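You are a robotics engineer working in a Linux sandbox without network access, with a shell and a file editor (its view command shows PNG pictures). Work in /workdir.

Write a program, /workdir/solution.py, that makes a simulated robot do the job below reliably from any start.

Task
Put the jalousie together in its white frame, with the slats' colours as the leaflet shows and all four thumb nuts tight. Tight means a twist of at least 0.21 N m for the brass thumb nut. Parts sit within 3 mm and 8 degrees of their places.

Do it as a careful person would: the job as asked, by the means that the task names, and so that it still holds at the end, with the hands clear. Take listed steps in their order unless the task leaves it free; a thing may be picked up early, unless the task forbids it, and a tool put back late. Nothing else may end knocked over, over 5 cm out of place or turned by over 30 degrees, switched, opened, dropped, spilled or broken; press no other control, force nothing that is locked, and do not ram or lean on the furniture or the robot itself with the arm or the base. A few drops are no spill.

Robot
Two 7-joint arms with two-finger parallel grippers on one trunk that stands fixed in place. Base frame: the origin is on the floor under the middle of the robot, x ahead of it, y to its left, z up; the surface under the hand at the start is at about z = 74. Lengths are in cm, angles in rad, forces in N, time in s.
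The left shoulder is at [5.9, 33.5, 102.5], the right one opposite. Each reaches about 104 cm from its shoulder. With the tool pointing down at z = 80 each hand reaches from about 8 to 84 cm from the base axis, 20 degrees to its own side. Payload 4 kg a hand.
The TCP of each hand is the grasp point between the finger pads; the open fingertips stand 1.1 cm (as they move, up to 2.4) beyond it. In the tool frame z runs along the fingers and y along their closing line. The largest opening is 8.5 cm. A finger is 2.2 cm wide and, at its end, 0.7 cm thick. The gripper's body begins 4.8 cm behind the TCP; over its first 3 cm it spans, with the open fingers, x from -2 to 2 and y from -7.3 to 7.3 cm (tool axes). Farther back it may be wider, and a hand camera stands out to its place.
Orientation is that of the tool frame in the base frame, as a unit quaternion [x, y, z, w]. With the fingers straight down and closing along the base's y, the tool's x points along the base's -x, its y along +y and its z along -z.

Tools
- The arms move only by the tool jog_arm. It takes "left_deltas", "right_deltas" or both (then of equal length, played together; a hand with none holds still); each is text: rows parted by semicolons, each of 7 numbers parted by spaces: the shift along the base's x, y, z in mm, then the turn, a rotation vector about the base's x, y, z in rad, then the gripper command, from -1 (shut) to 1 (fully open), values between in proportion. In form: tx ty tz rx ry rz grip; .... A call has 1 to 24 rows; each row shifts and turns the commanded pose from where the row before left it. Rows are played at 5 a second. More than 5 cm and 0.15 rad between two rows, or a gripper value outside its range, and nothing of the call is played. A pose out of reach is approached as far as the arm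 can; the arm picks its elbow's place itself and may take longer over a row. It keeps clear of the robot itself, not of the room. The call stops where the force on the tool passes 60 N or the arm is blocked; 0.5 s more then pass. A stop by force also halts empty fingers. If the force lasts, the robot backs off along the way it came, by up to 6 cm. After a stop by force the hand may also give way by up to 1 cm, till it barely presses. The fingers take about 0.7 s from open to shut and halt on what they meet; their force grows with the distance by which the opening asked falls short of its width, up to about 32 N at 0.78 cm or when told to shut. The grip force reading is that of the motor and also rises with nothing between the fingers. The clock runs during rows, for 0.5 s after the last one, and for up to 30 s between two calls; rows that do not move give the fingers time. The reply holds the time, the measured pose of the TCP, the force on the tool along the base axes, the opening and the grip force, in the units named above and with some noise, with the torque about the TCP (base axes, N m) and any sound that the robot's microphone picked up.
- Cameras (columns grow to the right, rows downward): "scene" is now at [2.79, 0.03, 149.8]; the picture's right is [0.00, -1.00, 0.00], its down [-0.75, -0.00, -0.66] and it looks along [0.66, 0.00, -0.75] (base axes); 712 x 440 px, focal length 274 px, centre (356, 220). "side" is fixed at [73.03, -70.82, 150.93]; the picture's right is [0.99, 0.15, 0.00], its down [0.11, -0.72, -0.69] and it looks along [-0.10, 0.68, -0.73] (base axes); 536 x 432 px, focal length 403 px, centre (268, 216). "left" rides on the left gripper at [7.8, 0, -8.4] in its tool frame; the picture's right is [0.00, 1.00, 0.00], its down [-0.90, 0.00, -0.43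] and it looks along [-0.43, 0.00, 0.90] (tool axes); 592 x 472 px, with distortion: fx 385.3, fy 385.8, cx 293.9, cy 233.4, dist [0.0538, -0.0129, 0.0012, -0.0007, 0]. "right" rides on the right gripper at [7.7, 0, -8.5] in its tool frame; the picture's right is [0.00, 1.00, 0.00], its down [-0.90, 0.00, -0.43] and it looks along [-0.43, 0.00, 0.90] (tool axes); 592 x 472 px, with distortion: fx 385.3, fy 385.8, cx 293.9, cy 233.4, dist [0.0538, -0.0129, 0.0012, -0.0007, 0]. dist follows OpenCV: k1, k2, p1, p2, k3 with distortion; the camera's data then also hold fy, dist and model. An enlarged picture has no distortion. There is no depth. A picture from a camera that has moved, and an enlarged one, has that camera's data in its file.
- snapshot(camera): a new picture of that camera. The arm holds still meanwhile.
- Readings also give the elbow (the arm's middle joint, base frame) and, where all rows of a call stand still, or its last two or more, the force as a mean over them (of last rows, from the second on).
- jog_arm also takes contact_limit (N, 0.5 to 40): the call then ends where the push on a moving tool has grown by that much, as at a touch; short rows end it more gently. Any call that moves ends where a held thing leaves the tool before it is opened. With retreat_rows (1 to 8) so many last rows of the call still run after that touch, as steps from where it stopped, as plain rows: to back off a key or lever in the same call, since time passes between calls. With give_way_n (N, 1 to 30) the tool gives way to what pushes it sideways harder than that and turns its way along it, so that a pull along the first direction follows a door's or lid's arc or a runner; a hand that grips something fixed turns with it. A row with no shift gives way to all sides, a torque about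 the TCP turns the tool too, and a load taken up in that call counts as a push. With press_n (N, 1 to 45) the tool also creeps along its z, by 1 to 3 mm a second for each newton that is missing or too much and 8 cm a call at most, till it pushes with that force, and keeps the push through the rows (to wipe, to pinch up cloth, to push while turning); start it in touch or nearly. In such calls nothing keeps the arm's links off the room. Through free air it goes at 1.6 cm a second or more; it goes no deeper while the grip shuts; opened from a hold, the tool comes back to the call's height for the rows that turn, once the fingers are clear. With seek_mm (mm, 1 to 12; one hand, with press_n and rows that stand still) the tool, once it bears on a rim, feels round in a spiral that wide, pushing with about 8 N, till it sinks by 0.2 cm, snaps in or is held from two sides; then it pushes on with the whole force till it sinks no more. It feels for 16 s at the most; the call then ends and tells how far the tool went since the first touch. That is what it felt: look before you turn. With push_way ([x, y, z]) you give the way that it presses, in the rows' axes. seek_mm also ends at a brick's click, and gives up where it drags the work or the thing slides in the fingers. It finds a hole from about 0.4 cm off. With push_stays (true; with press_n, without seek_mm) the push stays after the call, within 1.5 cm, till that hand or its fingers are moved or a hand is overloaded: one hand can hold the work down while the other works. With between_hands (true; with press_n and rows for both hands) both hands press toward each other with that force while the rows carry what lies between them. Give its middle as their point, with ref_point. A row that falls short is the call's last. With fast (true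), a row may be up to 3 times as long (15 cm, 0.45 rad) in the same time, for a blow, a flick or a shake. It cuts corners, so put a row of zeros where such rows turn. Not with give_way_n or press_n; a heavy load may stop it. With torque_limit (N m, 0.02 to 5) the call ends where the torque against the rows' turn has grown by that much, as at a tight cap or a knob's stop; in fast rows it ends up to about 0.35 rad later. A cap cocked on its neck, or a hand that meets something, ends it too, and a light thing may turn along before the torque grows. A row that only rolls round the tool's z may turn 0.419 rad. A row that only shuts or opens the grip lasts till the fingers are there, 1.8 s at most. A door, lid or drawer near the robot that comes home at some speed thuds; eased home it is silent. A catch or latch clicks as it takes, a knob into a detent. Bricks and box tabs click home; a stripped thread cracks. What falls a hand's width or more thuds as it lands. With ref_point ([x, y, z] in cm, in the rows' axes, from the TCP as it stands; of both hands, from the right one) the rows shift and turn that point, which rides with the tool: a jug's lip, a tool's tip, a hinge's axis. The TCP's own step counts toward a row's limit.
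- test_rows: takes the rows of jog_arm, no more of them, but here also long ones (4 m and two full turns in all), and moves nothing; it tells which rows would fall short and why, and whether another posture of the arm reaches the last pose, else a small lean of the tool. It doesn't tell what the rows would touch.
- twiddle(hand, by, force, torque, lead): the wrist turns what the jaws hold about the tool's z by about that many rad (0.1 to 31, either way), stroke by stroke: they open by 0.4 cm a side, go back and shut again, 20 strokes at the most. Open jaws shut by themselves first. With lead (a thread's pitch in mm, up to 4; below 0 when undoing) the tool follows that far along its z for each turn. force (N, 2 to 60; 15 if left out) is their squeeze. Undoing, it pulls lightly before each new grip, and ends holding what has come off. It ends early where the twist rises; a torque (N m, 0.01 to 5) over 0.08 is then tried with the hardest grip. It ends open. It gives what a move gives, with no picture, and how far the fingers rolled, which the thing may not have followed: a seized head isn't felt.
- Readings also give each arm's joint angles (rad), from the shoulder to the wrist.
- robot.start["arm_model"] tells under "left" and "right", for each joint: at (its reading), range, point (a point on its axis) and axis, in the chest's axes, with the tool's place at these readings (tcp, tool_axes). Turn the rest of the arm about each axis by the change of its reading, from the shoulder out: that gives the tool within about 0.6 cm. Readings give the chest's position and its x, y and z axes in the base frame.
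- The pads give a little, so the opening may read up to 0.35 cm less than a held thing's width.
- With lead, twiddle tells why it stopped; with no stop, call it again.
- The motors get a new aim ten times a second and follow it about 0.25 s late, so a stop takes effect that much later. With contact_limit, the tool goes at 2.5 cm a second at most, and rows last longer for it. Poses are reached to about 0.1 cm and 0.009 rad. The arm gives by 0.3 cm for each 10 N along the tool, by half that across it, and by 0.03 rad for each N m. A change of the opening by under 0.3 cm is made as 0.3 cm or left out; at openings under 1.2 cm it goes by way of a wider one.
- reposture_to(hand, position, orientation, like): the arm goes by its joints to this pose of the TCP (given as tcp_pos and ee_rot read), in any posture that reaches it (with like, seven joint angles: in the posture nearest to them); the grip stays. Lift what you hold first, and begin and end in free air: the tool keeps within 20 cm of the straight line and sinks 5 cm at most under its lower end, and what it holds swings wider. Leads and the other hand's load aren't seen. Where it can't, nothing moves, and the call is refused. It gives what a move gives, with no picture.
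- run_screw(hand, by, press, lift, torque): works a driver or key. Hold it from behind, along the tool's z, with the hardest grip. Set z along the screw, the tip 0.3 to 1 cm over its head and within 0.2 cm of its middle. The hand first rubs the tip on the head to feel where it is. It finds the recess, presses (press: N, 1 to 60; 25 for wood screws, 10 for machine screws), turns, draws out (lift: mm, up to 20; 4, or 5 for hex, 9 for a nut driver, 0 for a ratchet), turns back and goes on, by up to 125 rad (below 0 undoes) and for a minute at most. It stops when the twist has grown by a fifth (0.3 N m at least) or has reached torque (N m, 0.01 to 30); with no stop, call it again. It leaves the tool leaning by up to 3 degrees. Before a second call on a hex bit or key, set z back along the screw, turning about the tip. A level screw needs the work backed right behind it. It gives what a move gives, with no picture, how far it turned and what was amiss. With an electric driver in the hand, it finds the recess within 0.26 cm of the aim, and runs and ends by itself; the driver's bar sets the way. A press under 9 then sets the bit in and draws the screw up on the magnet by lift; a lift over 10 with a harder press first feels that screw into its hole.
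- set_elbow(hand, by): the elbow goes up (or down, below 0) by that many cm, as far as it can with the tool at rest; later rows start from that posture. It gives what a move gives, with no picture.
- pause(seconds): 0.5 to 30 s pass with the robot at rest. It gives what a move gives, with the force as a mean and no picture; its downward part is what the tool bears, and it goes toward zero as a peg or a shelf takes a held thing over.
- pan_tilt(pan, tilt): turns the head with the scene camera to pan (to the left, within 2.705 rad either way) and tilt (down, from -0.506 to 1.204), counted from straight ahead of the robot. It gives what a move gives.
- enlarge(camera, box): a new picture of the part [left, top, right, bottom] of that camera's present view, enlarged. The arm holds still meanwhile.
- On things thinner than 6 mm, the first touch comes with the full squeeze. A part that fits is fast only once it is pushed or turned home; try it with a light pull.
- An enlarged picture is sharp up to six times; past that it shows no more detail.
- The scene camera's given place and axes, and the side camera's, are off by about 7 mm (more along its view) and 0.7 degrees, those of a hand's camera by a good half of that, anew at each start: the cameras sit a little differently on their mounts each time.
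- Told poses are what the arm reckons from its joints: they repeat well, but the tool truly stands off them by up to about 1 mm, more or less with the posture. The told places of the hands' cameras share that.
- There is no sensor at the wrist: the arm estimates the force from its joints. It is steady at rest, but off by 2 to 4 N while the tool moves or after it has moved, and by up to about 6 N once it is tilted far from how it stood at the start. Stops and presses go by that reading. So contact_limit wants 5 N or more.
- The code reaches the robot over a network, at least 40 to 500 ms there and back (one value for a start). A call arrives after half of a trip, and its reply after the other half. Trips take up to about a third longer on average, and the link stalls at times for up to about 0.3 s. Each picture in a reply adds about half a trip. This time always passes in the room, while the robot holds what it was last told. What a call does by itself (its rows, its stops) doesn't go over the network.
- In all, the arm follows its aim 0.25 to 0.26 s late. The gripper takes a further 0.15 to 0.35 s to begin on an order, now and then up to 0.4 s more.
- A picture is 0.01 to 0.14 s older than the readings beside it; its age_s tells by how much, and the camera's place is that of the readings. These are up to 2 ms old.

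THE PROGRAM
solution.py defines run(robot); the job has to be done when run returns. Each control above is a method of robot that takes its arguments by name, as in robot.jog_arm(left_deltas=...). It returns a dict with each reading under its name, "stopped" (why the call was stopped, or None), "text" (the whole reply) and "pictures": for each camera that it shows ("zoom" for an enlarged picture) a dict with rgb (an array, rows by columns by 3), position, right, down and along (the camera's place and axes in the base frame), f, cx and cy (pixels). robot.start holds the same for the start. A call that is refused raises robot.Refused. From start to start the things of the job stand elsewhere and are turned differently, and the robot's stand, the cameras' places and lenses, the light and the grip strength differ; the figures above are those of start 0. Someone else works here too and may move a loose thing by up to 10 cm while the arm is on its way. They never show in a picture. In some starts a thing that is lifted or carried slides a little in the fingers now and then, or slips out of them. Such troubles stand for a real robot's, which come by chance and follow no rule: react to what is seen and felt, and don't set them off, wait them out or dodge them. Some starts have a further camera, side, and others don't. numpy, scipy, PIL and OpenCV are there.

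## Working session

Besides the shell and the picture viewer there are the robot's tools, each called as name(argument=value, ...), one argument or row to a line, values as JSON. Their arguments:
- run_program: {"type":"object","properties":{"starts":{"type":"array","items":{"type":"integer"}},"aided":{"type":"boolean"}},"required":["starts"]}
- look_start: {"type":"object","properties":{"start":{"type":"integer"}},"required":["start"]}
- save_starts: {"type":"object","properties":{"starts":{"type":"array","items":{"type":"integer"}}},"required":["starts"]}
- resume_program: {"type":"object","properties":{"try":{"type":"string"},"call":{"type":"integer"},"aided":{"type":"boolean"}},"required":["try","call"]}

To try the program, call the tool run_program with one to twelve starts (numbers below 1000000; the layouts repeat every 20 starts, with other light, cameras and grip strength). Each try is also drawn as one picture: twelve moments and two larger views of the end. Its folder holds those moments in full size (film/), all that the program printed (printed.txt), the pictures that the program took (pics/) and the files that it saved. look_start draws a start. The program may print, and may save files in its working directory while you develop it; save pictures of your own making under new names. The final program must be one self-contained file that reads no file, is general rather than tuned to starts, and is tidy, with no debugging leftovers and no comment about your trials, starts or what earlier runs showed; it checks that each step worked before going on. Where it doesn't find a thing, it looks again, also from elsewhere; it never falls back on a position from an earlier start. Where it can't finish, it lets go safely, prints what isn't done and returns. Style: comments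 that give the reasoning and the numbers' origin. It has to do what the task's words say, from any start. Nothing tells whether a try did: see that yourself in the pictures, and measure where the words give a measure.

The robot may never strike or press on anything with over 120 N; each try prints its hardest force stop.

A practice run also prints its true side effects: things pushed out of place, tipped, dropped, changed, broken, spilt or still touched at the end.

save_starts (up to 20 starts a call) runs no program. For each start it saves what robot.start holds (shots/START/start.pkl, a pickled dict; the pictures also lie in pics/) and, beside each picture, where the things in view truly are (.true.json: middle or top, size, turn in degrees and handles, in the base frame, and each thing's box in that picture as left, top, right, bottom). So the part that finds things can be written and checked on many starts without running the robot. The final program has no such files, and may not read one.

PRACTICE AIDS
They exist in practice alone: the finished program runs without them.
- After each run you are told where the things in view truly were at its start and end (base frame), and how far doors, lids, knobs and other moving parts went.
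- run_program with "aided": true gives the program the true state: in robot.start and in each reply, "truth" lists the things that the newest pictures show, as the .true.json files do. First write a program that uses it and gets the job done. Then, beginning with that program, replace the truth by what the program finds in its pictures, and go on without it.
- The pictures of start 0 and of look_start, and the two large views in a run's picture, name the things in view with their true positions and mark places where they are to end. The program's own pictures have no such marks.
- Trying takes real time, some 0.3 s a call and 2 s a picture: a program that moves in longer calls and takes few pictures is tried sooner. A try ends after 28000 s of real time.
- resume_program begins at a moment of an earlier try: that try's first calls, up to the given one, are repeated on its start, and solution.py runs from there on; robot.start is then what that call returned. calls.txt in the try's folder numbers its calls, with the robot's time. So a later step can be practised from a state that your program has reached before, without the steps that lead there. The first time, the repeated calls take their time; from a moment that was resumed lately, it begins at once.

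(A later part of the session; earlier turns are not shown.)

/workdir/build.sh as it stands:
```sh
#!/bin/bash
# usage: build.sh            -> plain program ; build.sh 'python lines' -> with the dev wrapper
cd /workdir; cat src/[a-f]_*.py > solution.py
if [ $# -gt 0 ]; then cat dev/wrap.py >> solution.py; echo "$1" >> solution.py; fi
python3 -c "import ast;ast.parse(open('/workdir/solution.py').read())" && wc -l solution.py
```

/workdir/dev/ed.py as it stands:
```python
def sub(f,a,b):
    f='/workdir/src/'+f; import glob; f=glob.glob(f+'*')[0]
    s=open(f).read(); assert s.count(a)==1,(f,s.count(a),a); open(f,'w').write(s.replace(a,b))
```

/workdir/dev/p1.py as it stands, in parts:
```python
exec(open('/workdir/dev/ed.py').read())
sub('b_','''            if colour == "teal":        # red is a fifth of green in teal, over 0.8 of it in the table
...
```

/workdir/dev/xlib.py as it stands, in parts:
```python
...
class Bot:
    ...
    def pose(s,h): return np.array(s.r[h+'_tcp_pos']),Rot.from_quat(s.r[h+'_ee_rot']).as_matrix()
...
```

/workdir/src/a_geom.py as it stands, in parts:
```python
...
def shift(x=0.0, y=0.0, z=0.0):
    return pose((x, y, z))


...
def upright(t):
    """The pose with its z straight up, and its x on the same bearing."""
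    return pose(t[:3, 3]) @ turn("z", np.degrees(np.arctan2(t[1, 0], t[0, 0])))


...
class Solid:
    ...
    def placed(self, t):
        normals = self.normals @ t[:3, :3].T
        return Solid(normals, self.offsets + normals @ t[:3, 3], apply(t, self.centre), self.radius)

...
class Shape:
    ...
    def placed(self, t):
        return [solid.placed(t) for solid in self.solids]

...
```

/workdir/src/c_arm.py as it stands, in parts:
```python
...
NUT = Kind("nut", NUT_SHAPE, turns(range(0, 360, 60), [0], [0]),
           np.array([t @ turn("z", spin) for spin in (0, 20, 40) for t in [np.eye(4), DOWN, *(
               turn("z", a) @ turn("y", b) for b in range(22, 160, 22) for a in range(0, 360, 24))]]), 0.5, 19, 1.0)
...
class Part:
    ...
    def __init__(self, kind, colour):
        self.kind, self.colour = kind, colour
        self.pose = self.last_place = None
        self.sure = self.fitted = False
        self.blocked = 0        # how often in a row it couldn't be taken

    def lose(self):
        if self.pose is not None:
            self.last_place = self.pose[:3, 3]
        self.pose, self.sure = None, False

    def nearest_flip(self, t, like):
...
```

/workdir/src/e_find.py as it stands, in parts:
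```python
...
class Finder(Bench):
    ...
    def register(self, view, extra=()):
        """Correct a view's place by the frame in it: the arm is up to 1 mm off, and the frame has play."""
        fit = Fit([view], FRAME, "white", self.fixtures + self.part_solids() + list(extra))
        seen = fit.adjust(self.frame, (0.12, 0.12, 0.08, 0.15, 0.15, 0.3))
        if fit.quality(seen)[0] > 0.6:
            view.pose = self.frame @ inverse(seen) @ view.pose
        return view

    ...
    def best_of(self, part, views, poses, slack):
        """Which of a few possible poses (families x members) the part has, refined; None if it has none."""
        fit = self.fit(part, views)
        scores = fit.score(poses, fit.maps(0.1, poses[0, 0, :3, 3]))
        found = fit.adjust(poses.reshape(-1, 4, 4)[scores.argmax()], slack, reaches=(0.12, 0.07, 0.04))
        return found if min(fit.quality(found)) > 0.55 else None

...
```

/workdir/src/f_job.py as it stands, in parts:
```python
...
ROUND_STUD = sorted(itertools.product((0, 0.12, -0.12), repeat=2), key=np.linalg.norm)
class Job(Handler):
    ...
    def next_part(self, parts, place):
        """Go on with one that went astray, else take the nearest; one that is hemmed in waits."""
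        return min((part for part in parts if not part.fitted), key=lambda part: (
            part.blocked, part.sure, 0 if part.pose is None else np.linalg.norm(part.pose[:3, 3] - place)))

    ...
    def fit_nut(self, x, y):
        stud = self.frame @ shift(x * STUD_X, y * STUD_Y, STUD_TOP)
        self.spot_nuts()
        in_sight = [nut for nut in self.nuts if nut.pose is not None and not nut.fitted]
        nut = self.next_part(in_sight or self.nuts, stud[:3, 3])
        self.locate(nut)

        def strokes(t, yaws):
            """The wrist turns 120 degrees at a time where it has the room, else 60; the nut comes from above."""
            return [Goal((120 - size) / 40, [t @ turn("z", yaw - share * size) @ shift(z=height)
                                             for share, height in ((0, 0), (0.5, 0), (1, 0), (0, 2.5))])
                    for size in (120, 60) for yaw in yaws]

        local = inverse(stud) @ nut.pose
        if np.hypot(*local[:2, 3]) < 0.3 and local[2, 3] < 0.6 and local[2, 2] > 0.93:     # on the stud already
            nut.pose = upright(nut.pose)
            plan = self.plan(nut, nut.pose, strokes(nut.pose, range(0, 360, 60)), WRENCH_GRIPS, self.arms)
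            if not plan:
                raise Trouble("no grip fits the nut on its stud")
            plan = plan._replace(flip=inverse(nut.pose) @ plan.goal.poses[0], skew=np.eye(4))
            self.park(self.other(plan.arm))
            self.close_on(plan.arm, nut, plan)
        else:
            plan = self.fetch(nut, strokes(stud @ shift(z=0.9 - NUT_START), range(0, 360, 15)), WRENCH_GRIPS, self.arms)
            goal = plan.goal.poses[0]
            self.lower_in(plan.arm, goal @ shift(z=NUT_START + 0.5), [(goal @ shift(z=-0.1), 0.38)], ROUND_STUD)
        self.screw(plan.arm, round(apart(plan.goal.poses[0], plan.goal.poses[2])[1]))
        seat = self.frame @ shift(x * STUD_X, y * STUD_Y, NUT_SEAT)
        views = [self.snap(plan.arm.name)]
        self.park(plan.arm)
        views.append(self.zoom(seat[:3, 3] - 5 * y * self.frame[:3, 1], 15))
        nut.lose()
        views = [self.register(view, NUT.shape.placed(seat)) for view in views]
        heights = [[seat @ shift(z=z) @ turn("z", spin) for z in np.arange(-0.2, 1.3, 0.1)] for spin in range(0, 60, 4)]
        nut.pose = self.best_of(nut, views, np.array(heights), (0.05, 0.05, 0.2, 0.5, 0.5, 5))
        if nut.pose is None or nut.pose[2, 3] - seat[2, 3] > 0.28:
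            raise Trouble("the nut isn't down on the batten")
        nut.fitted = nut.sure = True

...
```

View /workdir/runs/044_start420/film.png

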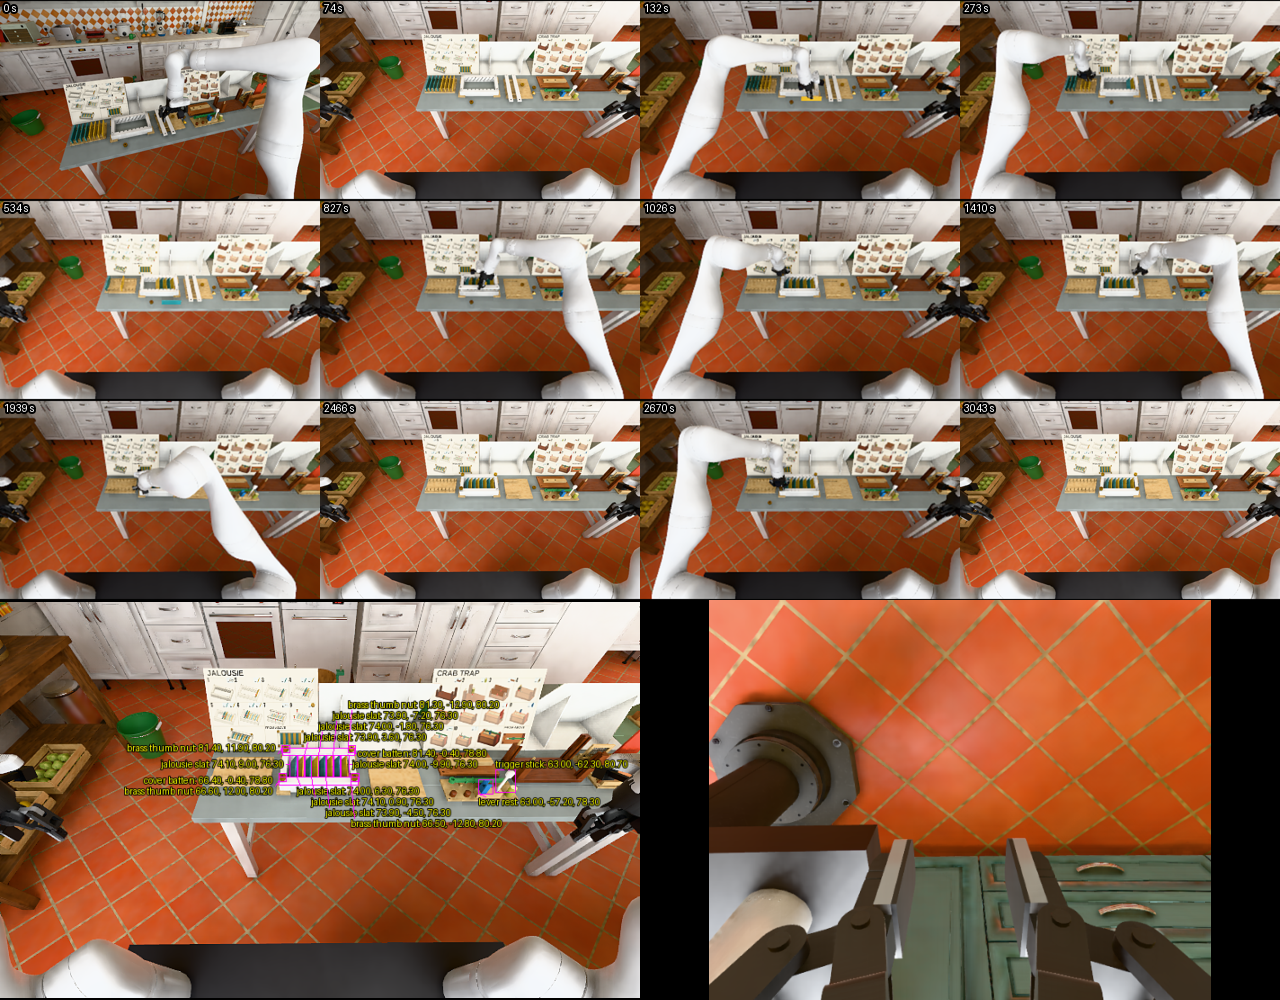

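```bash
cd /workdir && grep -n -B6 -A8 "^NUT_SHAPE" src/a_geom.py; grep -n "^STUD" src/*.py; grep -n -A48 "def spot_nuts" src/e_find.py; grep -n -A52 "def locate" src/e_find.py
```

```text
247-                                     and m[0][2] > -0.1], gap=1.5, drawn=False)
248-# Slat and batten: x is the length, z the width of a slat and the thickness of a batten.
249-SLAT_SHAPE = Shape([box((-6.6, 6.6), (-0.3, 0.3), (-2.0, 2.0))], gap=0.5)
250-BATTEN_SHAPE = Shape([box((-13.7, 13.7), (-1.4, 1.4), (-0.5, 0.5))],
251-                     [m for s in SIGNS for e in SIGNS for m in ring(0.5, (s * STUD_Y, 0, e * 0.5), e)], gap=0.7)
252-# A nut is a hexagon (2.5 across its flats, which face y) on a round collar; z is its axis.
253:NUT_SHAPE = Bored([rod(6, 1.443, (-0.2, 0.9)), rod(12, 0.85, (-0.9, -0.2))], 0.44, 0.9, gap=0.3)
254-
255-# The wooden fixtures are mere obstacles: the frame's corner brackets, the slats' rack and the
256-# battens' tray, each from the point of the table under the middle of what it holds.
257-BRACKETS = Shape([prism for s in SIGNS for e in SIGNS for prism in (
258-    box((s * 3.9, s * 10.2), (e * 13.7, e * 15.1), (0, 1.3)),
259-    box((s * 8.8, s * 10.2), (e * 9.8, e * 13.7), (0, 1.3)))], gap=9, drawn=False)
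260-RACK = Shape([box((-7.5, 7.5), (-11, 11), (0, 0.8))]
261-             + [box((s * 4.0, s * 5.5), (-10.9, 10.9), (0.8, 2.0)) for s in SIGNS], gap=9, drawn=False)
src/a_geom.py:220:STUD_X, STUD_Y, STUD_TOP = 7.4, 12.4, 2.32
345:    def spot_nuts(self):
346-        """Rough poses of the loose nuts from the scene camera; anyone may have moved them since the last look."""
347-        self.follow_frame()
348-        missing = [nut for nut in self.nuts if not nut.fitted]
349-        for nut in missing:
350-            nut.lose()
351-        for y in (-30, 0, 28):
352-            if not missing:
353-                break
354-            view = self.zoom(apply(self.frame, (-4, y, -3)), 21)
355-            for places in self.blobs(view, missing[0])[:7]:
356-                while missing:      # nuts that touch make one patch
357-                    seeds = np.array([pose(place) for place in places]) @ NUT.turns[::2, None]
358-                    found = self.detect(missing[0], [view], seeds, 0.5, least=0.75)
359-                    if found is None:
360-                        break
361-                    # One view leaves the distance open: the nut is as far off as it can be without sinking in.
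362-                    ray, solids = unit(found[:3, 3] - view.eye), self.solids(sure=True)
363-                    for distance in np.arange(-1.5, 3, 0.15):
364-                        t = moved(found, distance * ray)
365-                        if self.room(apply(t, NUT.shape.corners), solids, 0.1) < 0.05:
366-                            break
367-                    if any(nut.pose is not None and apart(nut.pose, t)[0] < 1.6 for nut in self.nuts):
368-                        break
369-                    # One that hasn't moved stays the same nut, with its count of failed grips.
370-                    missing.sort(key=lambda n: n.last_place is None or np.linalg.norm(n.last_place - t[:3, 3]) > 2)
371-                    missing.pop(0).pose = t
311:    def locate(self, part):
312-        """Make sure of the part's pose, searching for it if need be."""
313-        if part.sure:
314-            return
315-        if part.pose is not None:
316-            near = part.pose[:3, 3] + part.kind.reach * np.array(list(itertools.product((0, -1, 1), repeat=3)))
317-            part.lose()
318-            if self.examine(part, near):
319-                return
320-        for view in self.lookouts(part):
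321-            for places in self.blobs(view, part)[:2]:
322-                if self.examine(part, places):
323-                    return
324-        part.blocked = 1        # it waits for the others, which may hide it
325-        raise Missing("a %s %s isn't to be found" % (part.colour if part.kind is SLAT else "loose", part.kind.name))
326-
327-    def find_stock(self, parts, height, fixture):
328-        """Find parts that wait side by side, pointing away from the robot, and place their fixture."""
329-        self.park(*self.arms)
330-        kind, middles = parts[0].kind, []
331-        scene = self.zoom(apply(self.frame, (-3, 0, -2)), 52)
332-        level = pose((*self.frame[:2, 3], self.table + height), self.frame[:3, :3])
333-        for part in parts[::4]:
334-            seeds = grid_of(level, 14, 48, 0.7, (-12, -6, 0, 6, 12))
335-            middles.append(self.fit(part, [scene]).search(seeds, 0.7, level=True, keep=8)[0])
336-        middle = pose(np.mean([t[:3, 3] for t in middles], axis=0), middles[0][:3, :3])
337-        views = self.look_twice(middle[:3, 3], kind.viewing + 2)
338-        for part in parts:
339-            part.pose = self.detect(part, views, grid_of(middle, 2.5, 18, 0.4, (-3, 0, 3)), 0.4, level=True)
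340-            part.sure = part.pose is not None
341-        found = [part.pose for part in parts if part.sure]
342-        if found:
343-            self.fixtures += fixture.placed(pose((*np.mean(found, axis=0)[:2, 3], self.table), found[0][:3, :3]))
344-
345-    def spot_nuts(self):
346-        """Rough poses of the loose nuts from the scene camera; anyone may have moved them since the last look."""
347-        self.follow_frame()
348-        missing = [nut for nut in self.nuts if not nut.fitted]
349-        for nut in missing:
350-            nut.lose()
351-        for y in (-30, 0, 28):
352-            if not missing:
353-                break
354-            view = self.zoom(apply(self.frame, (-4, y, -3)), 21)
355-            for places in self.blobs(view, missing[0])[:7]:
356-                while missing:      # nuts that touch make one patch
357-                    seeds = np.array([pose(place) for place in places]) @ NUT.turns[::2, None]
358-                    found = self.detect(missing[0], [view], seeds, 0.5, least=0.75)
359-                    if found is None:
360-                        break
361-                    # One view leaves the distance open: the nut is as far off as it can be without sinking in.
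362-                    ray, solids = unit(found[:3, 3] - view.eye), self.solids(sure=True)
363-                    for distance in np.arange(-1.5, 3, 0.15):
```

```bash
cd /workdir && grep -n -A22 "def lookouts" src/e_find.py; grep -n -A26 "def examine" src/e_find.py; grep -n -A30 "def blobs" src/e_find.py
```

```text
299:    def lookouts(self, part):
300-        """Views to search in: the scene camera's, then a hand's from above, first where it was last."""
301-        places = [apply(self.frame, (-4, y, -2)) for y in (0, 28, -30)]
302-        if part.last_place is not None:
303-            places.sort(key=lambda place: np.linalg.norm(place - part.last_place))
304-            places.insert(0, part.last_place)
305-        for place in places:
306-            self.park(*self.arms)
307-            yield self.zoom(place, 22)
308-        for place in places:
309-            yield self.look(self.left if place[1] > self.frame[1, 3] else self.right, place, 33)
310-
311-    def locate(self, part):
312-        """Make sure of the part's pose, searching for it if need be."""
313-        if part.sure:
314-            return
315-        if part.pose is not None:
316-            near = part.pose[:3, 3] + part.kind.reach * np.array(list(itertools.product((0, -1, 1), repeat=3)))
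317-            part.lose()
318-            if self.examine(part, near):
319-                return
320-        for view in self.lookouts(part):
321-            for places in self.blobs(view, part)[:2]:
287:    def examine(self, part, places):
288-        """Look closely where the part's middle may be, and fit it in any orientation."""
289-        try:
290-            views = self.look_twice(np.median(places, axis=0), part.kind.viewing)
291-        except Trouble:
292-            return False
293-        seeds = np.array([pose(place) for place in places]) @ part.kind.turns[:, None]
294-        # Edges between faces of one colour are faint, and an upturned nut shows many of them.
295-        part.pose = self.detect(part, views, seeds, part.kind.reach, least=0.55 if part.kind is NUT else 0.62)
296-        part.sure = part.pose is not None
297-        return part.sure
298-
299-    def lookouts(self, part):
300-        """Views to search in: the scene camera's, then a hand's from above, first where it was last."""
301-        places = [apply(self.frame, (-4, y, -2)) for y in (0, 28, -30)]
302-        if part.last_place is not None:
303-            places.sort(key=lambda place: np.linalg.norm(place - part.last_place))
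304-            places.insert(0, part.last_place)
305-        for place in places:
306-            self.park(*self.arms)
307-            yield self.zoom(place, 22)
308-        for place in places:
309-            yield self.look(self.left if place[1] > self.frame[1, 3] else self.right, place, 33)
310-
311-    def locate(self, part):
312-        """Make sure of the part's pose, searching for it if need be."""
313-        if part.sure:
257:    def blobs(self, view, part):
258-        """Patches of the part's colour that no known thing explains, the likeliest first.
259-
260-        Each comes as points along its pixels' rays, from just over what lies behind to 4.5 cm before it.
261-        """
262-        fit = self.fit(part, [view])
263-        pixels = np.stack(np.meshgrid(np.arange(view.width), np.arange(view.height)), -1)
264-        rays = view.rays(pixels)
265-        depth = np.minimum(view.depths(self.solids(part)), (self.table - view.eye[2]) / np.minimum(rays[..., 2], -0.05))
266-        behind = view.eye + rays * depth[..., None]
267-        to_cm = view.focal[0] / np.median(depth)
268-        mask = (fit.tints[0] > 0) & (self.before_leaflets(behind) > 0.3) & (view.depths(view.blind) == FAR)
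269-        # The tray ends 37 cm right of the frame's middle. Only nuts get much farther, toward another kit's wood.
270-        local = apply(inverse(self.frame), behind)
271-        mask &= (np.abs(local[..., :2]).max(-1) < 56) & ((local[..., 1] > -43) | (part.kind is NUT))
272-        mask = cv2.morphologyEx(mask.astype(np.uint8), cv2.MORPH_OPEN, np.ones((int(0.35 * to_cm) + 1,) * 2))
273-        count, labels, stats, centres = cv2.connectedComponentsWithStats(mask)
274-        areas = stats[:, cv2.CC_STAT_AREA] / to_cm ** 2
275-        whole = part.kind.shape.area.sum() / 4      # a convex body's mean outline
276-        found = []
277-        for i in sorted(np.flatnonzero(areas[1:] > part.kind.least) + 1, key=lambda i: abs(np.log(areas[i] / whole))):
278-            rows, columns = np.nonzero(labels == i)
279-            # A thing's middle is most likely near the middle of its patch.
280-            order = np.argsort(np.hypot(columns - centres[i, 0], rows - centres[i, 1]))
281-            some = order[(np.linspace(0, 0.95, 24) ** 2 * len(order)).astype(int)]
282-            ways, ground = unit(rays[rows[some], columns[some]]), behind[rows[some], columns[some]]
283-            distances = (1.2, 0.5, 2.0) if part.kind is NUT else (2.0, 0.6, 3.2, 4.5)
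284-            found.append(np.vstack([ground - distance * ways for distance in distances]))
285-        return found
286-
287-    def examine(self, part, places):
```

```bash
cd /workdir && python - <<'E'
exec(open('dev/ed.py').read())
sub('c_',"""        self.pose = self.last_place = None
""","""        self.pose = self.last_place = None
        self.stud = None        # the stud that a nut is known to stand on
""")
sub('c_',"""        self.pose, self.sure = None, False
""","""        self.pose, self.stud, self.sure = None, None, False
""")
sub('e_',"""        missing = [nut for nut in self.nuts if not nut.fitted]
""","""        missing = [nut for nut in self.nuts if nut.stud is None]
""")
sub('f_',"""        in_sight = [nut for nut in self.nuts if nut.pose is not None and not nut.fitted]
        nut = self.next_part(in_sight or self.nuts, stud[:3, 3])
""","""        begun = [nut for nut in self.nuts if nut.stud == (x, y)]
        loose = [nut for nut in self.nuts if nut.stud is None]
        nut = self.next_part(begun or [nut for nut in loose if nut.pose is not None] or loose, stud[:3, 3])
""")
sub('f_',"""            nut.pose = upright(nut.pose)
""","""            nut.pose, nut.stud = upright(nut.pose), (x, y)
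""")
sub('f_',"""[(goal @ shift(z=-0.1), 0.38)], ROUND_STUD)
""","""[(goal @ shift(z=-0.1), 0.38)], ROUND_STUD)
            nut.stud = (x, y)
""")
sub('f_',"""        nut.lose()
        views = [self.register(view, NUT.shape.placed(seat)) for view in views]
""","""        nut.pose = None
        views = [self.register(view, NUT.shape.placed(seat)) for view in views]
""")
sub('f_',"""        nut.pose = self.best_of(nut, views, np.array(heights), (0.05, 0.05, 0.2, 0.5, 0.5, 5))
        if nut.pose is None or nut.pose[2, 3] - seat[2, 3] > 0.28:
""","""        found = self.best_of(nut, views, np.array(heights), (0.05, 0.05, 0.2, 0.5, 0.5, 5))
        nut.pose = seat if found is None else found
        if found is None or found[2, 3] - seat[2, 3] > 0.28:
""")
E
grep -n "\.lose()" src/*.py; grep -n -A22 "def follow_frame" src/e_find.py
./build.sh "
ONLY=[0,9,10,11,12,13,14]
SHOT=[0]
def play2(s,poses,gaps=(),**k):
    r=_pl(s,poses,gaps,**k); fr=sys._getframe(1); n=fr.f_code.co_name
    if n in('wind','twist_felt') or n=='screw':
        sc=fr
        while sc.f_code.co_name!='screw': sc=sc.f_back
        v=sc.f_locals; T=[x for x in (J.link.last.get('truth') or []) if 'nut' in x['name']]
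        x=min(T,key=lambda x:np.linalg.norm(x['centre']-s.pose[:3,3])) if T else None
        L(' W',n[:5],'%4.0f'%v['turned'],'a%.1f'%s.asked,'gap',s.gap,s.reading('gripper_force'),'Tz',s.reading('torque')[2],'F',s.reading('ft_force'),'Ft',(s.pose[:3,:3].T@s.reading('ft_force')).round(0),'e',step(s.aim,s.pose)*[1,1,1,57.3,57.3,57.3],'z %.2f'%s.pose[2,3],x and '%s y%s t%s'%(x['centre'],x['yaw'],x['tilt']),'ax',v['axis'][:3,3])
        if n=='wind' and s.gap>2.6 and x and x['centre'][2]>80.35 and SHOT[0]<6 and s.asked>0 and len(poses)>5: SHOT[0]+=1; J.link.robot.snapshot(camera=s.name); L('  SHOT')
    elif not r and 'contact_limit' not in k: L('  NOT ARRIVED',s.name,sh(s.pose),sh(poses[-1]),s.reading('joint angles'),repr(s.link.last['text'][:300]))
    return r
Arm.play=play2
after(Handler,'seek_stud',lambda s,r,dt,*a:L('  SEEK',r))
"
```

```text
src/c_arm.py:156:                part.lose()
src/e_find.py:247:            other.lose()
src/e_find.py:317:            part.lose()
src/e_find.py:350:            nut.lose()
src/f_job.py:34:            part.lose()
src/f_job.py:49:            part.lose()
src/f_job.py:392:            part.lose()
133:    def follow_frame(self):
134-        """Measure the frame anew, with the arms away: any push may use up its 1 mm of play."""
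135-        self.park(*self.arms)
136-        fit = Fit([self.zoom(self.frame[:3, 3], 20)], FRAME, "white", self.fixtures + self.part_solids())
137-        found = fit.adjust(self.frame, (0.2, 0.2, 0.001, 0.001, 0.001, 0.6), level=True, reaches=(0.3, 0.2, 0.12, 0.07))
138-        if fit.quality(found)[0] > 0.6:
139-            for part in self.parts:
140-                if part.fitted:
141-                    part.pose = found @ inverse(self.frame) @ part.pose
142-            self.frame = found
143-
144-    def read_leaflet(self):
145-        """The slats' colours from the right, off the view from above: the largest patch of just those two."""
146-        for y, half_width in ((12, 28), (32, 28), (-12, 28), (0, 50)):
147-            view = self.zoom(apply(self.frame, (20, y, 6)), half_width)
148-            r, g, b = np.moveaxis(view.image, -1, 0) + 4
149-            teal, yellow = (r < 0.75 * g) & (b > 0.7 * g), (b < 0.65 * r) & (g > 0.6 * r) & (g < r)
150-            to_cm = view.scale(apply(self.frame, (20, y, 6)))
151-            # The stripes are parted by thin lines; all other coloured drawings are under 2.5 cm wide.
152-            patch = (teal | yellow).astype(np.uint8)
153-            patch = cv2.morphologyEx(patch, cv2.MORPH_CLOSE, np.ones((int(0.3 * to_cm) + 1,) * 2))
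154-            patch = cv2.morphologyEx(patch, cv2.MORPH_OPEN, np.ones((int(2.5 * to_cm),) * 2))
155-            count, labels, stats, centres = cv2.connectedComponentsWithStats(patch)
2169 solution.py
```

```bash
cd /workdir && sed -n 225,256p src/e_find.py
```

```text
            scores += [0.5 * fit.quality(t)[0] for t in found]
        best = found[scores.argmax()]
        edges, colour = fit.quality(best)
        rested = None if level else self.laid_flat(part, best)
        if rested is not None and np.radians(apart(best, rested)[1]) * part.kind.shape.solids[0].radius < 0.2:
            best = rested
        return best if edges > least and colour > 0.5 and self.claim(part, best, views, edges) else None

    def claim(self, part, t, views, edges):
        """Whether the part may have the pose t, which fits this share of its edges, for all the other parts.

        Two things can't be in one place. But a falling part may have knocked another aside, so a clear
        fit ousts a booked pose that the views bear out less. A mere guess doesn't count against a bar.
        """
        points = apply(t, part.kind.shape.face)
        rivals = [other for other in self.parts
                  if other is not part and other.pose is not None and (other.sure or part.kind is NUT)
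                  and min(solid.distance(points).min() for solid in other.kind.shape.placed(other.pose)) < -0.25]
        for other in rivals:
            if other.fitted or edges < max(0.85, self.fit(other, views).quality(other.pose)[0] + 0.15):
                return False
        for other in rivals:
            other.lose()
        return True

    def best_of(self, part, views, poses, slack):
        """Which of a few possible poses (families x members) the part has, refined; None if it has none."""
        fit = self.fit(part, views)
        scores = fit.score(poses, fit.maps(0.1, poses[0, 0, :3, 3]))
        found = fit.adjust(poses.reshape(-1, 4, 4)[scores.argmax()], slack, reaches=(0.12, 0.07, 0.04))
        return found if min(fit.quality(found)) > 0.55 else None
```

run_program(
  starts=[420,431],
  aided=true,
)

```text
start 420: the program ran to its end; ended at 1559 s after 613 calls; force stops 0; side effects: none; picture: runs/045_start420/film.png
truly, at the start (base frame, cm): jalousie slat middle [75.5, 37.6, 76.8], turned -90.0 degrees; jalousie slat middle [75.5, 26.8, 76.8], turned -90.0 degrees; jalousie slat middle [75.5, 34.9, 76.8], turned -90.0 degrees; jalousie slat middle [75.5, 24.1, 76.8], turned -90.0 degrees; jalousie slat middle [75.5, 32.2, 76.8], turned -90.0 degrees; jalousie slat middle [75.5, 21.4, 76.8], turned -90.0 degrees; jalousie slat middle [75.5, 29.5, 76.8], turned -90.0 degrees; jalousie slat middle [75.5, 18.7, 76.8], turned -90.0 degrees; cover batten middle [72.2, -22.0, 76.3], turned 0.0 degrees; cover batten middle [72.2, -27.8, 76.3], turned 0.0 degrees; brass thumb nut middle [58.8, 4.9, 74.9], turned 52.0 degrees; brass thumb nut middle [67.0, -39.7, 75.2], turned 26.0 degrees; brass thumb nut middle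 [72.5, -41.5, 74.9], turned -28.0 degrees; brass thumb nut middle [74.7, -33.0, 75.7], turned 105.0 degrees; peg cap middle [63.0, -47.7, 75.8], turned -90.0 degrees; jalousie frame middle [74.0, -0.5, 77.3], turned -90.0 degrees
truly, at the end (base frame, cm): jalousie slat middle [75.5, 37.6, 76.8], turned -90.0 degrees; jalousie slat middle [75.5, 26.8, 76.8], turned -90.0 degrees; jalousie slat middle [75.5, 34.9, 76.8], turned -90.0 degrees; jalousie slat middle [75.5, 24.1, 76.8], turned -90.0 degrees; jalousie slat middle [75.5, 32.2, 76.8], turned -90.0 degrees; jalousie slat middle [75.5, 21.4, 76.8], turned -90.0 degrees; jalousie slat middle [75.5, 29.5, 76.8], turned -90.0 degrees; jalousie slat middle [75.5, 18.7, 76.8], turned -90.0 degrees; cover batten middle [81.4, -0.4, 78.8], turned -90.0 degrees; cover batten middle [66.7, -0.4, 78.8], turned 90.0 degrees; brass thumb nut middle [66.7, 12.0, 80.2], turned 61.0 degrees; brass thumb nut middle [66.6, -12.8, 80.2], turned 33.0 degrees; brass thumb nut middle [81.4, -12.9, 80.2], turned -39.0 degrees; brass thumb nut middle [81.5, 11.9, 80.2], turned 98.0 degrees; trigger stick middle [63.0, -62.3, 80.7], turned -90.0 degrees; lever rest middle [63.0, -57.2, 78.3], turned -90.0 degrees
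the near right nut: the right arm stopped short (None)
done t 1558.3 pics 79

start 431: the program ran to its end; ended at 1459 s after 606 calls; force stops 0; side effects: none; picture: runs/045_start431/film.png
truly, at the start (base frame, cm): jalousie slat middle [75.5, 32.6, 76.8], turned -90.0 degrees; jalousie slat middle [75.5, 21.8, 76.8], turned -90.0 degrees; jalousie slat middle [75.5, 29.9, 76.8], turned -90.0 degrees; jalousie slat middle [75.5, 19.1, 76.8], turned -90.0 degrees; jalousie slat middle [75.5, 27.2, 76.8], turned -90.0 degrees; jalousie slat middle [75.5, 16.4, 76.8], turned -90.0 degrees; jalousie slat middle [75.5, 24.5, 76.8], turned -90.0 degrees; jalousie slat middle [75.5, 13.7, 76.8], turned -90.0 degrees; cover batten middle [72.2, -27.0, 76.3], turned 0.0 degrees; cover batten middle [72.2, -32.8, 76.3], turned 0.0 degrees; brass thumb nut middle [62.5, -48.3, 74.9], turned 32.0 degrees; brass thumb nut middle [74.8, -46.7, 74.9], turned -170.0 degrees; brass thumb nut middle [59.0, -42.9, 74.9], turned -135.0 degrees; brass thumb nut middle [82.1, -42.6, 75.7], turned -67.0 degrees; trigger stick middle [63.0, -67.3, 80.7], turned -90.0 degrees; lever rest middle [63.0, -62.2, 78.3], turned -90.0 degrees
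truly, at the end (base frame, cm): jalousie slat middle [75.5, 32.6, 76.8], turned -90.0 degrees; jalousie slat middle [75.5, 21.8, 76.8], turned -90.0 degrees; jalousie slat middle [75.5, 29.9, 76.8], turned -90.0 degrees; jalousie slat middle [75.5, 19.1, 76.8], turned -90.0 degrees; jalousie slat middle [75.5, 27.2, 76.8], turned -90.0 degrees; jalousie slat middle [75.5, 16.4, 76.8], turned -90.0 degrees; jalousie slat middle [75.5, 24.5, 76.8], turned -90.0 degrees; jalousie slat middle [75.5, 13.7, 76.8], turned -90.0 degrees; cover batten middle [81.2, -5.5, 78.8], turned 90.0 degrees; cover batten middle [66.6, -5.7, 78.8], turned 90.0 degrees; brass thumb nut middle [66.5, 6.8, 80.2], turned 98.0 degrees; brass thumb nut middle [81.3, 6.8, 80.2], turned -92.0 degrees; brass thumb nut middle [81.3, -18.0, 80.2], turned -159.0 degrees; brass thumb nut middle [66.5, -18.0, 80.2], turned -8.0 degrees; trigger stick middle [63.0, -67.3, 80.7], turned -90.0 degrees; lever rest middle [63.0, -62.2, 78.3], turned -90.0 degrees
the near left nut: the fingers met something beside the nut
done t 1458.8 pics 73
```

```bash
cd /workdir && ./build.sh; for r in 420 431; do echo == $r; grep -n "STEP\|TROUBLE\|SEEK\|SHOT\|NOT ARR\|plan nut\|gauge\|STOP" runs/045_start$r/log.txt | sed 's/  */ /g; s/\[ /[/g' | awk '/STEP 11/{p=1} p' | cut -c1-230; done
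```

```text
2023 solution.py
== 420
74: 198.6 STEP 11 the far left nut call 94
86: 222.1 plan nut [74.7 -32.8 75.7] 0.1s right cost 10.1 w 2.5 grip [-1.03 -0.6 1.77][-0. -40. 30.] skew 0 goal [81.39 12.01 80.91][0. 0. 30.1]
92: 244.9 gauge [-0.01 -0.02 -0. 1.45 -3.08 0.23] (143, [40], [0.96, 1.0]) TRUE [81.3, 11.9, 83.2] yaw 121.0 tilt 1 err [0.02 0.1 0. ]
145: 524.0 STEP 12 the far right nut call 187
155: 537.3 plan nut [72.5 -41.3 74.9] 0.1s right cost 5.6 w 2.5 grip [-0.8 -0.46 1.95][-0. -30. 30.] skew 0 goal [81.41 -12.77 80.91][-0. 0. 15.2]
161: 557.4 gauge [-0.08 0.07 -0. -0.07 -0.39 0.15] (160, [48], [1.0, 0.94]) TRUE [81.3, -12.8, 83.3] yaw -14.0 tilt 0 err [-0.03 0.12 -0.02]
162: 563.9 STOP stopped in row 7 (right hand): the force on the tool changed by as much as was asked; the commanded pose now l
164: 569.9 STOP stopped in row 2 (right hand): it sank and bears again, or is held from two sides; the commanded pose is now t
165: 569.9 NOT ARRIVED right [80.7 -13.61 82.91][179.9 -30.5 45.3] [80.81 -13.52 83.3 ][-179.6 -29.6 44.6] [-0.01 1.07 -0.34 1. -0.06 0.68 0.73] 'time_s: 569.9\nleft_tcp_pos: [31.99, 57.99, 99.93]\nleft_ee_rot: [1.0, 0.0, 0.001, -
168: 571.0 gauge [0.02 -0. -0. -1.44 0.52 0.18] (162, [49], [0.98, 1.0]) TRUE [81.3, -13.0, 80.9] yaw -14.0 tilt 0 err [0.03 0.14 0.07]
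169: 571.0 SEEK True
233: 863.9 STEP 13 the near left nut call 294
244: 880.0 plan nut [58.8 5. 74.9] 0.1s left cost 1.3 w 2.5 grip [-0. 0. 1.95][-0. 0. 30.] skew 0 goal [66.64 12.07 80.91][-0. -0. -0.3]
250: 897.9 gauge [-0.02 0.03 0. -0.17 0.77 -0.01] (179, [58], [0.95, 0.93]) TRUE [66.7, 12.1, 83.3] yaw 90.0 tilt 0 err [-0.05 0.05 0.03]
305:1139.0 STEP 14 the near right nut call 398
312:1150.8 plan nut [67. -39.6 75.2] 0.0s right cost 5.9 w 2.5 grip [-0.69 -0.4 1.74][-0. -30. 30.] skew 0 goal [66.67 -12.87 80.91][-0. -0. 30.1]
318:1174.0 gauge [-0.02 0.1 -0.01 -5.55 2.52 -0. ] (193, [66], [0.96, 0.94]) TRUE [66.7, -13.0, 83.3] yaw 180.0 tilt 0 err [-0.03 0.1 -0.06]
322:1199.2 gauge [0.02 0.02 -0. -0.06 -1.74 0.11] (195, [67], [1.0, 1.0]) TRUE [66.4, -12.8, 81.0] yaw 179.0 tilt 6 err [0.02 0.07 -0.04]
324:1203.2 SEEK False
327:1204.7 gauge [-0.02 0.02 0. 5.18 -0.17 0.02] (197, [68], [0.94, 0.94]) TRUE [66.5, -12.8, 82.9] yaw 179.0 tilt 4 err [0.01 0.1 -0.03]
328:1211.3 STOP stopped in row 7 (right hand): the force on the tool changed by as much as was asked; the commanded pose now l
330:1215.5 STOP stopped in row 2 (right hand): it sank and bears again, or is held from two sides; the commanded pose is now t
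331:1215.5 NOT ARRIVED right [66.08 -13.53 82.66][179.8 -30.4 60. ] [66.25 -13.53 83.21][179.9 -30.2 60.1] [-0.23 0.9 -0.59 1.54 0.07 0.46 0.9 ] 'time_s: 1215.5\nleft_tcp_pos: [32.0, 57.97, 99.93]\nleft_ee_rot: [1.0, -0.003, 0.002
334:1216.6 gauge [-0.02 -0.05 0.01 -3.22 3.3 -0.15] (199, [69], [0.97, 1.0]) TRUE [66.5, -12.8, 80.9] yaw 180.0 tilt 0 err [-0.06 0.06 0.02]
336:1218.9 SEEK False
339:1220.3 gauge [-0.07 -0.06 0. -5.62 2.27 -0.11] (201, [70], [0.93, 0.97]) TRUE [66.7, -12.8, 82.8] yaw 180.0 tilt 5 err [-0.11 0.04 -0.04]
340:1227.0 STOP stopped in row 7 (right hand): the force on the tool changed by as much as was asked; the commanded pose now l
342:1234.0 STOP stopped in row 2 (right hand): it sank and bears again, or is held from two sides; the commanded pose is now t
343:1234.0 NOT ARRIVED right [65.87 -13.86 82.51][178.5 -41.3 60.4] [66.09 -14. 83.07][179.1 -40.9 60.1] [-0.42 0.99 -0.79 1.68 0.07 0.23 1.04] 'time_s: 1234.0\nleft_tcp_pos: [32.0, 57.98, 99.93]\nleft_ee_rot: [1.0, -0.003, 0.002,
346:1235.1 gauge [0.03 0.02 0. 0.79 -1.2 -0.06] (203, [71], [0.98, 1.0]) TRUE [66.5, -12.9, 81.0] yaw 179.0 tilt 10 err [-0.11 0.04 -0.04]
347:1235.1 SEEK True
396:1473.5 NOT ARRIVED right [62.05 -10.33 86.01][178. -41.1 -28.5] [61.84 -10. 86.35][178.1 -41.1 -27.6] [1.37 1.18 1.32 1.64 -0.79 0.68 -0.57] 'time_s: 1473.5\nleft_tcp_pos: [32.0, 57.98, 99.93]\nleft_ee_rot: [1.0, -0.003, 0.003
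397:1473.5 TROUBLE the right arm stopped short (None)
401:1489.5 plan nut [66.7 -12.7 80.1] 0.1s right cost 1.7 w 2.5 grip [-0. 0. 2.2][-0. 0. 30.] skew 0 goal [66.71 -12.71 80.13][0. 0. 65.7]
== 431
68: 170.3 STEP 11 the far left nut call 93
78: 188.3 plan nut [74.7 -46.7 74.9] 0.1s right cost 9.1 w 2.5 grip [-1.03 -0.6 1.77][-0. -40. 30.] skew 0 goal [81.27 6.87 80.9 ][-0. -0. 30.]
84: 210.5 gauge [-0.12 0.03 -0. -1.1 -1.98 -0.07] (134, [39], [0.98, 1.0]) TRUE [81.4, 6.7, 83.4] yaw -60.0 tilt 0 err [-0.12 -0.03 0.02]
186: 565.4 STEP 12 the far right nut call 239
194: 576.6 plan nut [58.9 -42.9 74.9] 0.1s right cost 6.0 w 2.5 grip [-0.55 -0.32 2.09][-0. -20. 30.] skew 0 goal [81.26 -17.93 80.9 ][-0. -0. 15.]
200: 596.2 gauge [-0.09 0.07 0. -0.11 0.21 0.09] (150, [47], [1.0, 1.0]) TRUE [81.2, -17.7, 83.3] yaw -135.0 tilt 0 err [-0.15 -0.08 0.01]
201: 602.4 STOP stopped in row 7 (right hand): the force on the tool changed by as much as was asked; the commanded pose now l
203: 606.1 STOP stopped in row 2 (right hand): it sank and bears again, or is held from two sides; the commanded pose is now t
204: 606.1 NOT ARRIVED right [80.72 -18.61 83.11][179.7 -20.7 45.1] [80.85 -18.51 83.67][179.7 -20.6 45.3] [0.02 1.11 -0.26 0.79 0. 0.97 0.69] 'time_s: 606.1\nleft_tcp_pos: [32.01, 58.01, 99.98]\nleft_ee_rot: [1.0, -0.001, -0.003,
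207: 607.1 gauge [0.04 -0.02 -0. -0.85 0.05 0.06] (152, [48], [1.0, 1.0]) TRUE [81.3, -18.0, 80.9] yaw -135.0 tilt 0 err [-0.12 -0.05 0.06]
208: 607.1 SEEK True
273: 883.9 STEP 13 the near left nut call 347
279: 892.7 plan nut [62.4 -48.3 74.9] 0.0s right cost 4.2 w 2.5 grip [-0.55 -0.32 2.09][-0. -20. 30.] skew 0 goal [66.35 6.77 80.9 ][-0. -0. 30.]
281: 904.2 STOP stopped in row 7 (right hand): the force on the tool changed by as much as was asked; the commanded pose now l
283: 904.2 TROUBLE the fingers met something beside the nut
291: 919.4 plan nut [62.4 -48.3 74.9] 0.0s right cost 4.6 w 2.5 grip [-0.28 -0.16 2.18][-0. -10. 30.] skew 0 goal [66.52 6.83 80.9 ][-0. -0. 29.8]
297: 941.0 gauge [-0.1 0.09 -0.01 0.34 0.28 -0.09] (174, [63], [0.89, 1.0]) TRUE [66.5, 6.9, 83.4] yaw 119.0 tilt 0 err [-0.18 -0.06 -0.04]
351:1198.4 STEP 14 the near right nut call 458
356:1209.8 plan nut [81.9 -42.6 75.8] 0.0s right cost 3.3 w 2.5 grip [-0.55 -0.32 2.09][-0. -20. 30.] skew 0 goal [66.44 -17.97 80.9 ][-0. -0. 44.8]
362:1229.1 gauge [-0.13 0.13 -0.03 0.68 0.6 0.06] (185, [71], [1.0, 1.0]) TRUE [66.4, -17.8, 83.3] yaw 15.0 tilt 1 err [-0.09 0.01 0.06]
```

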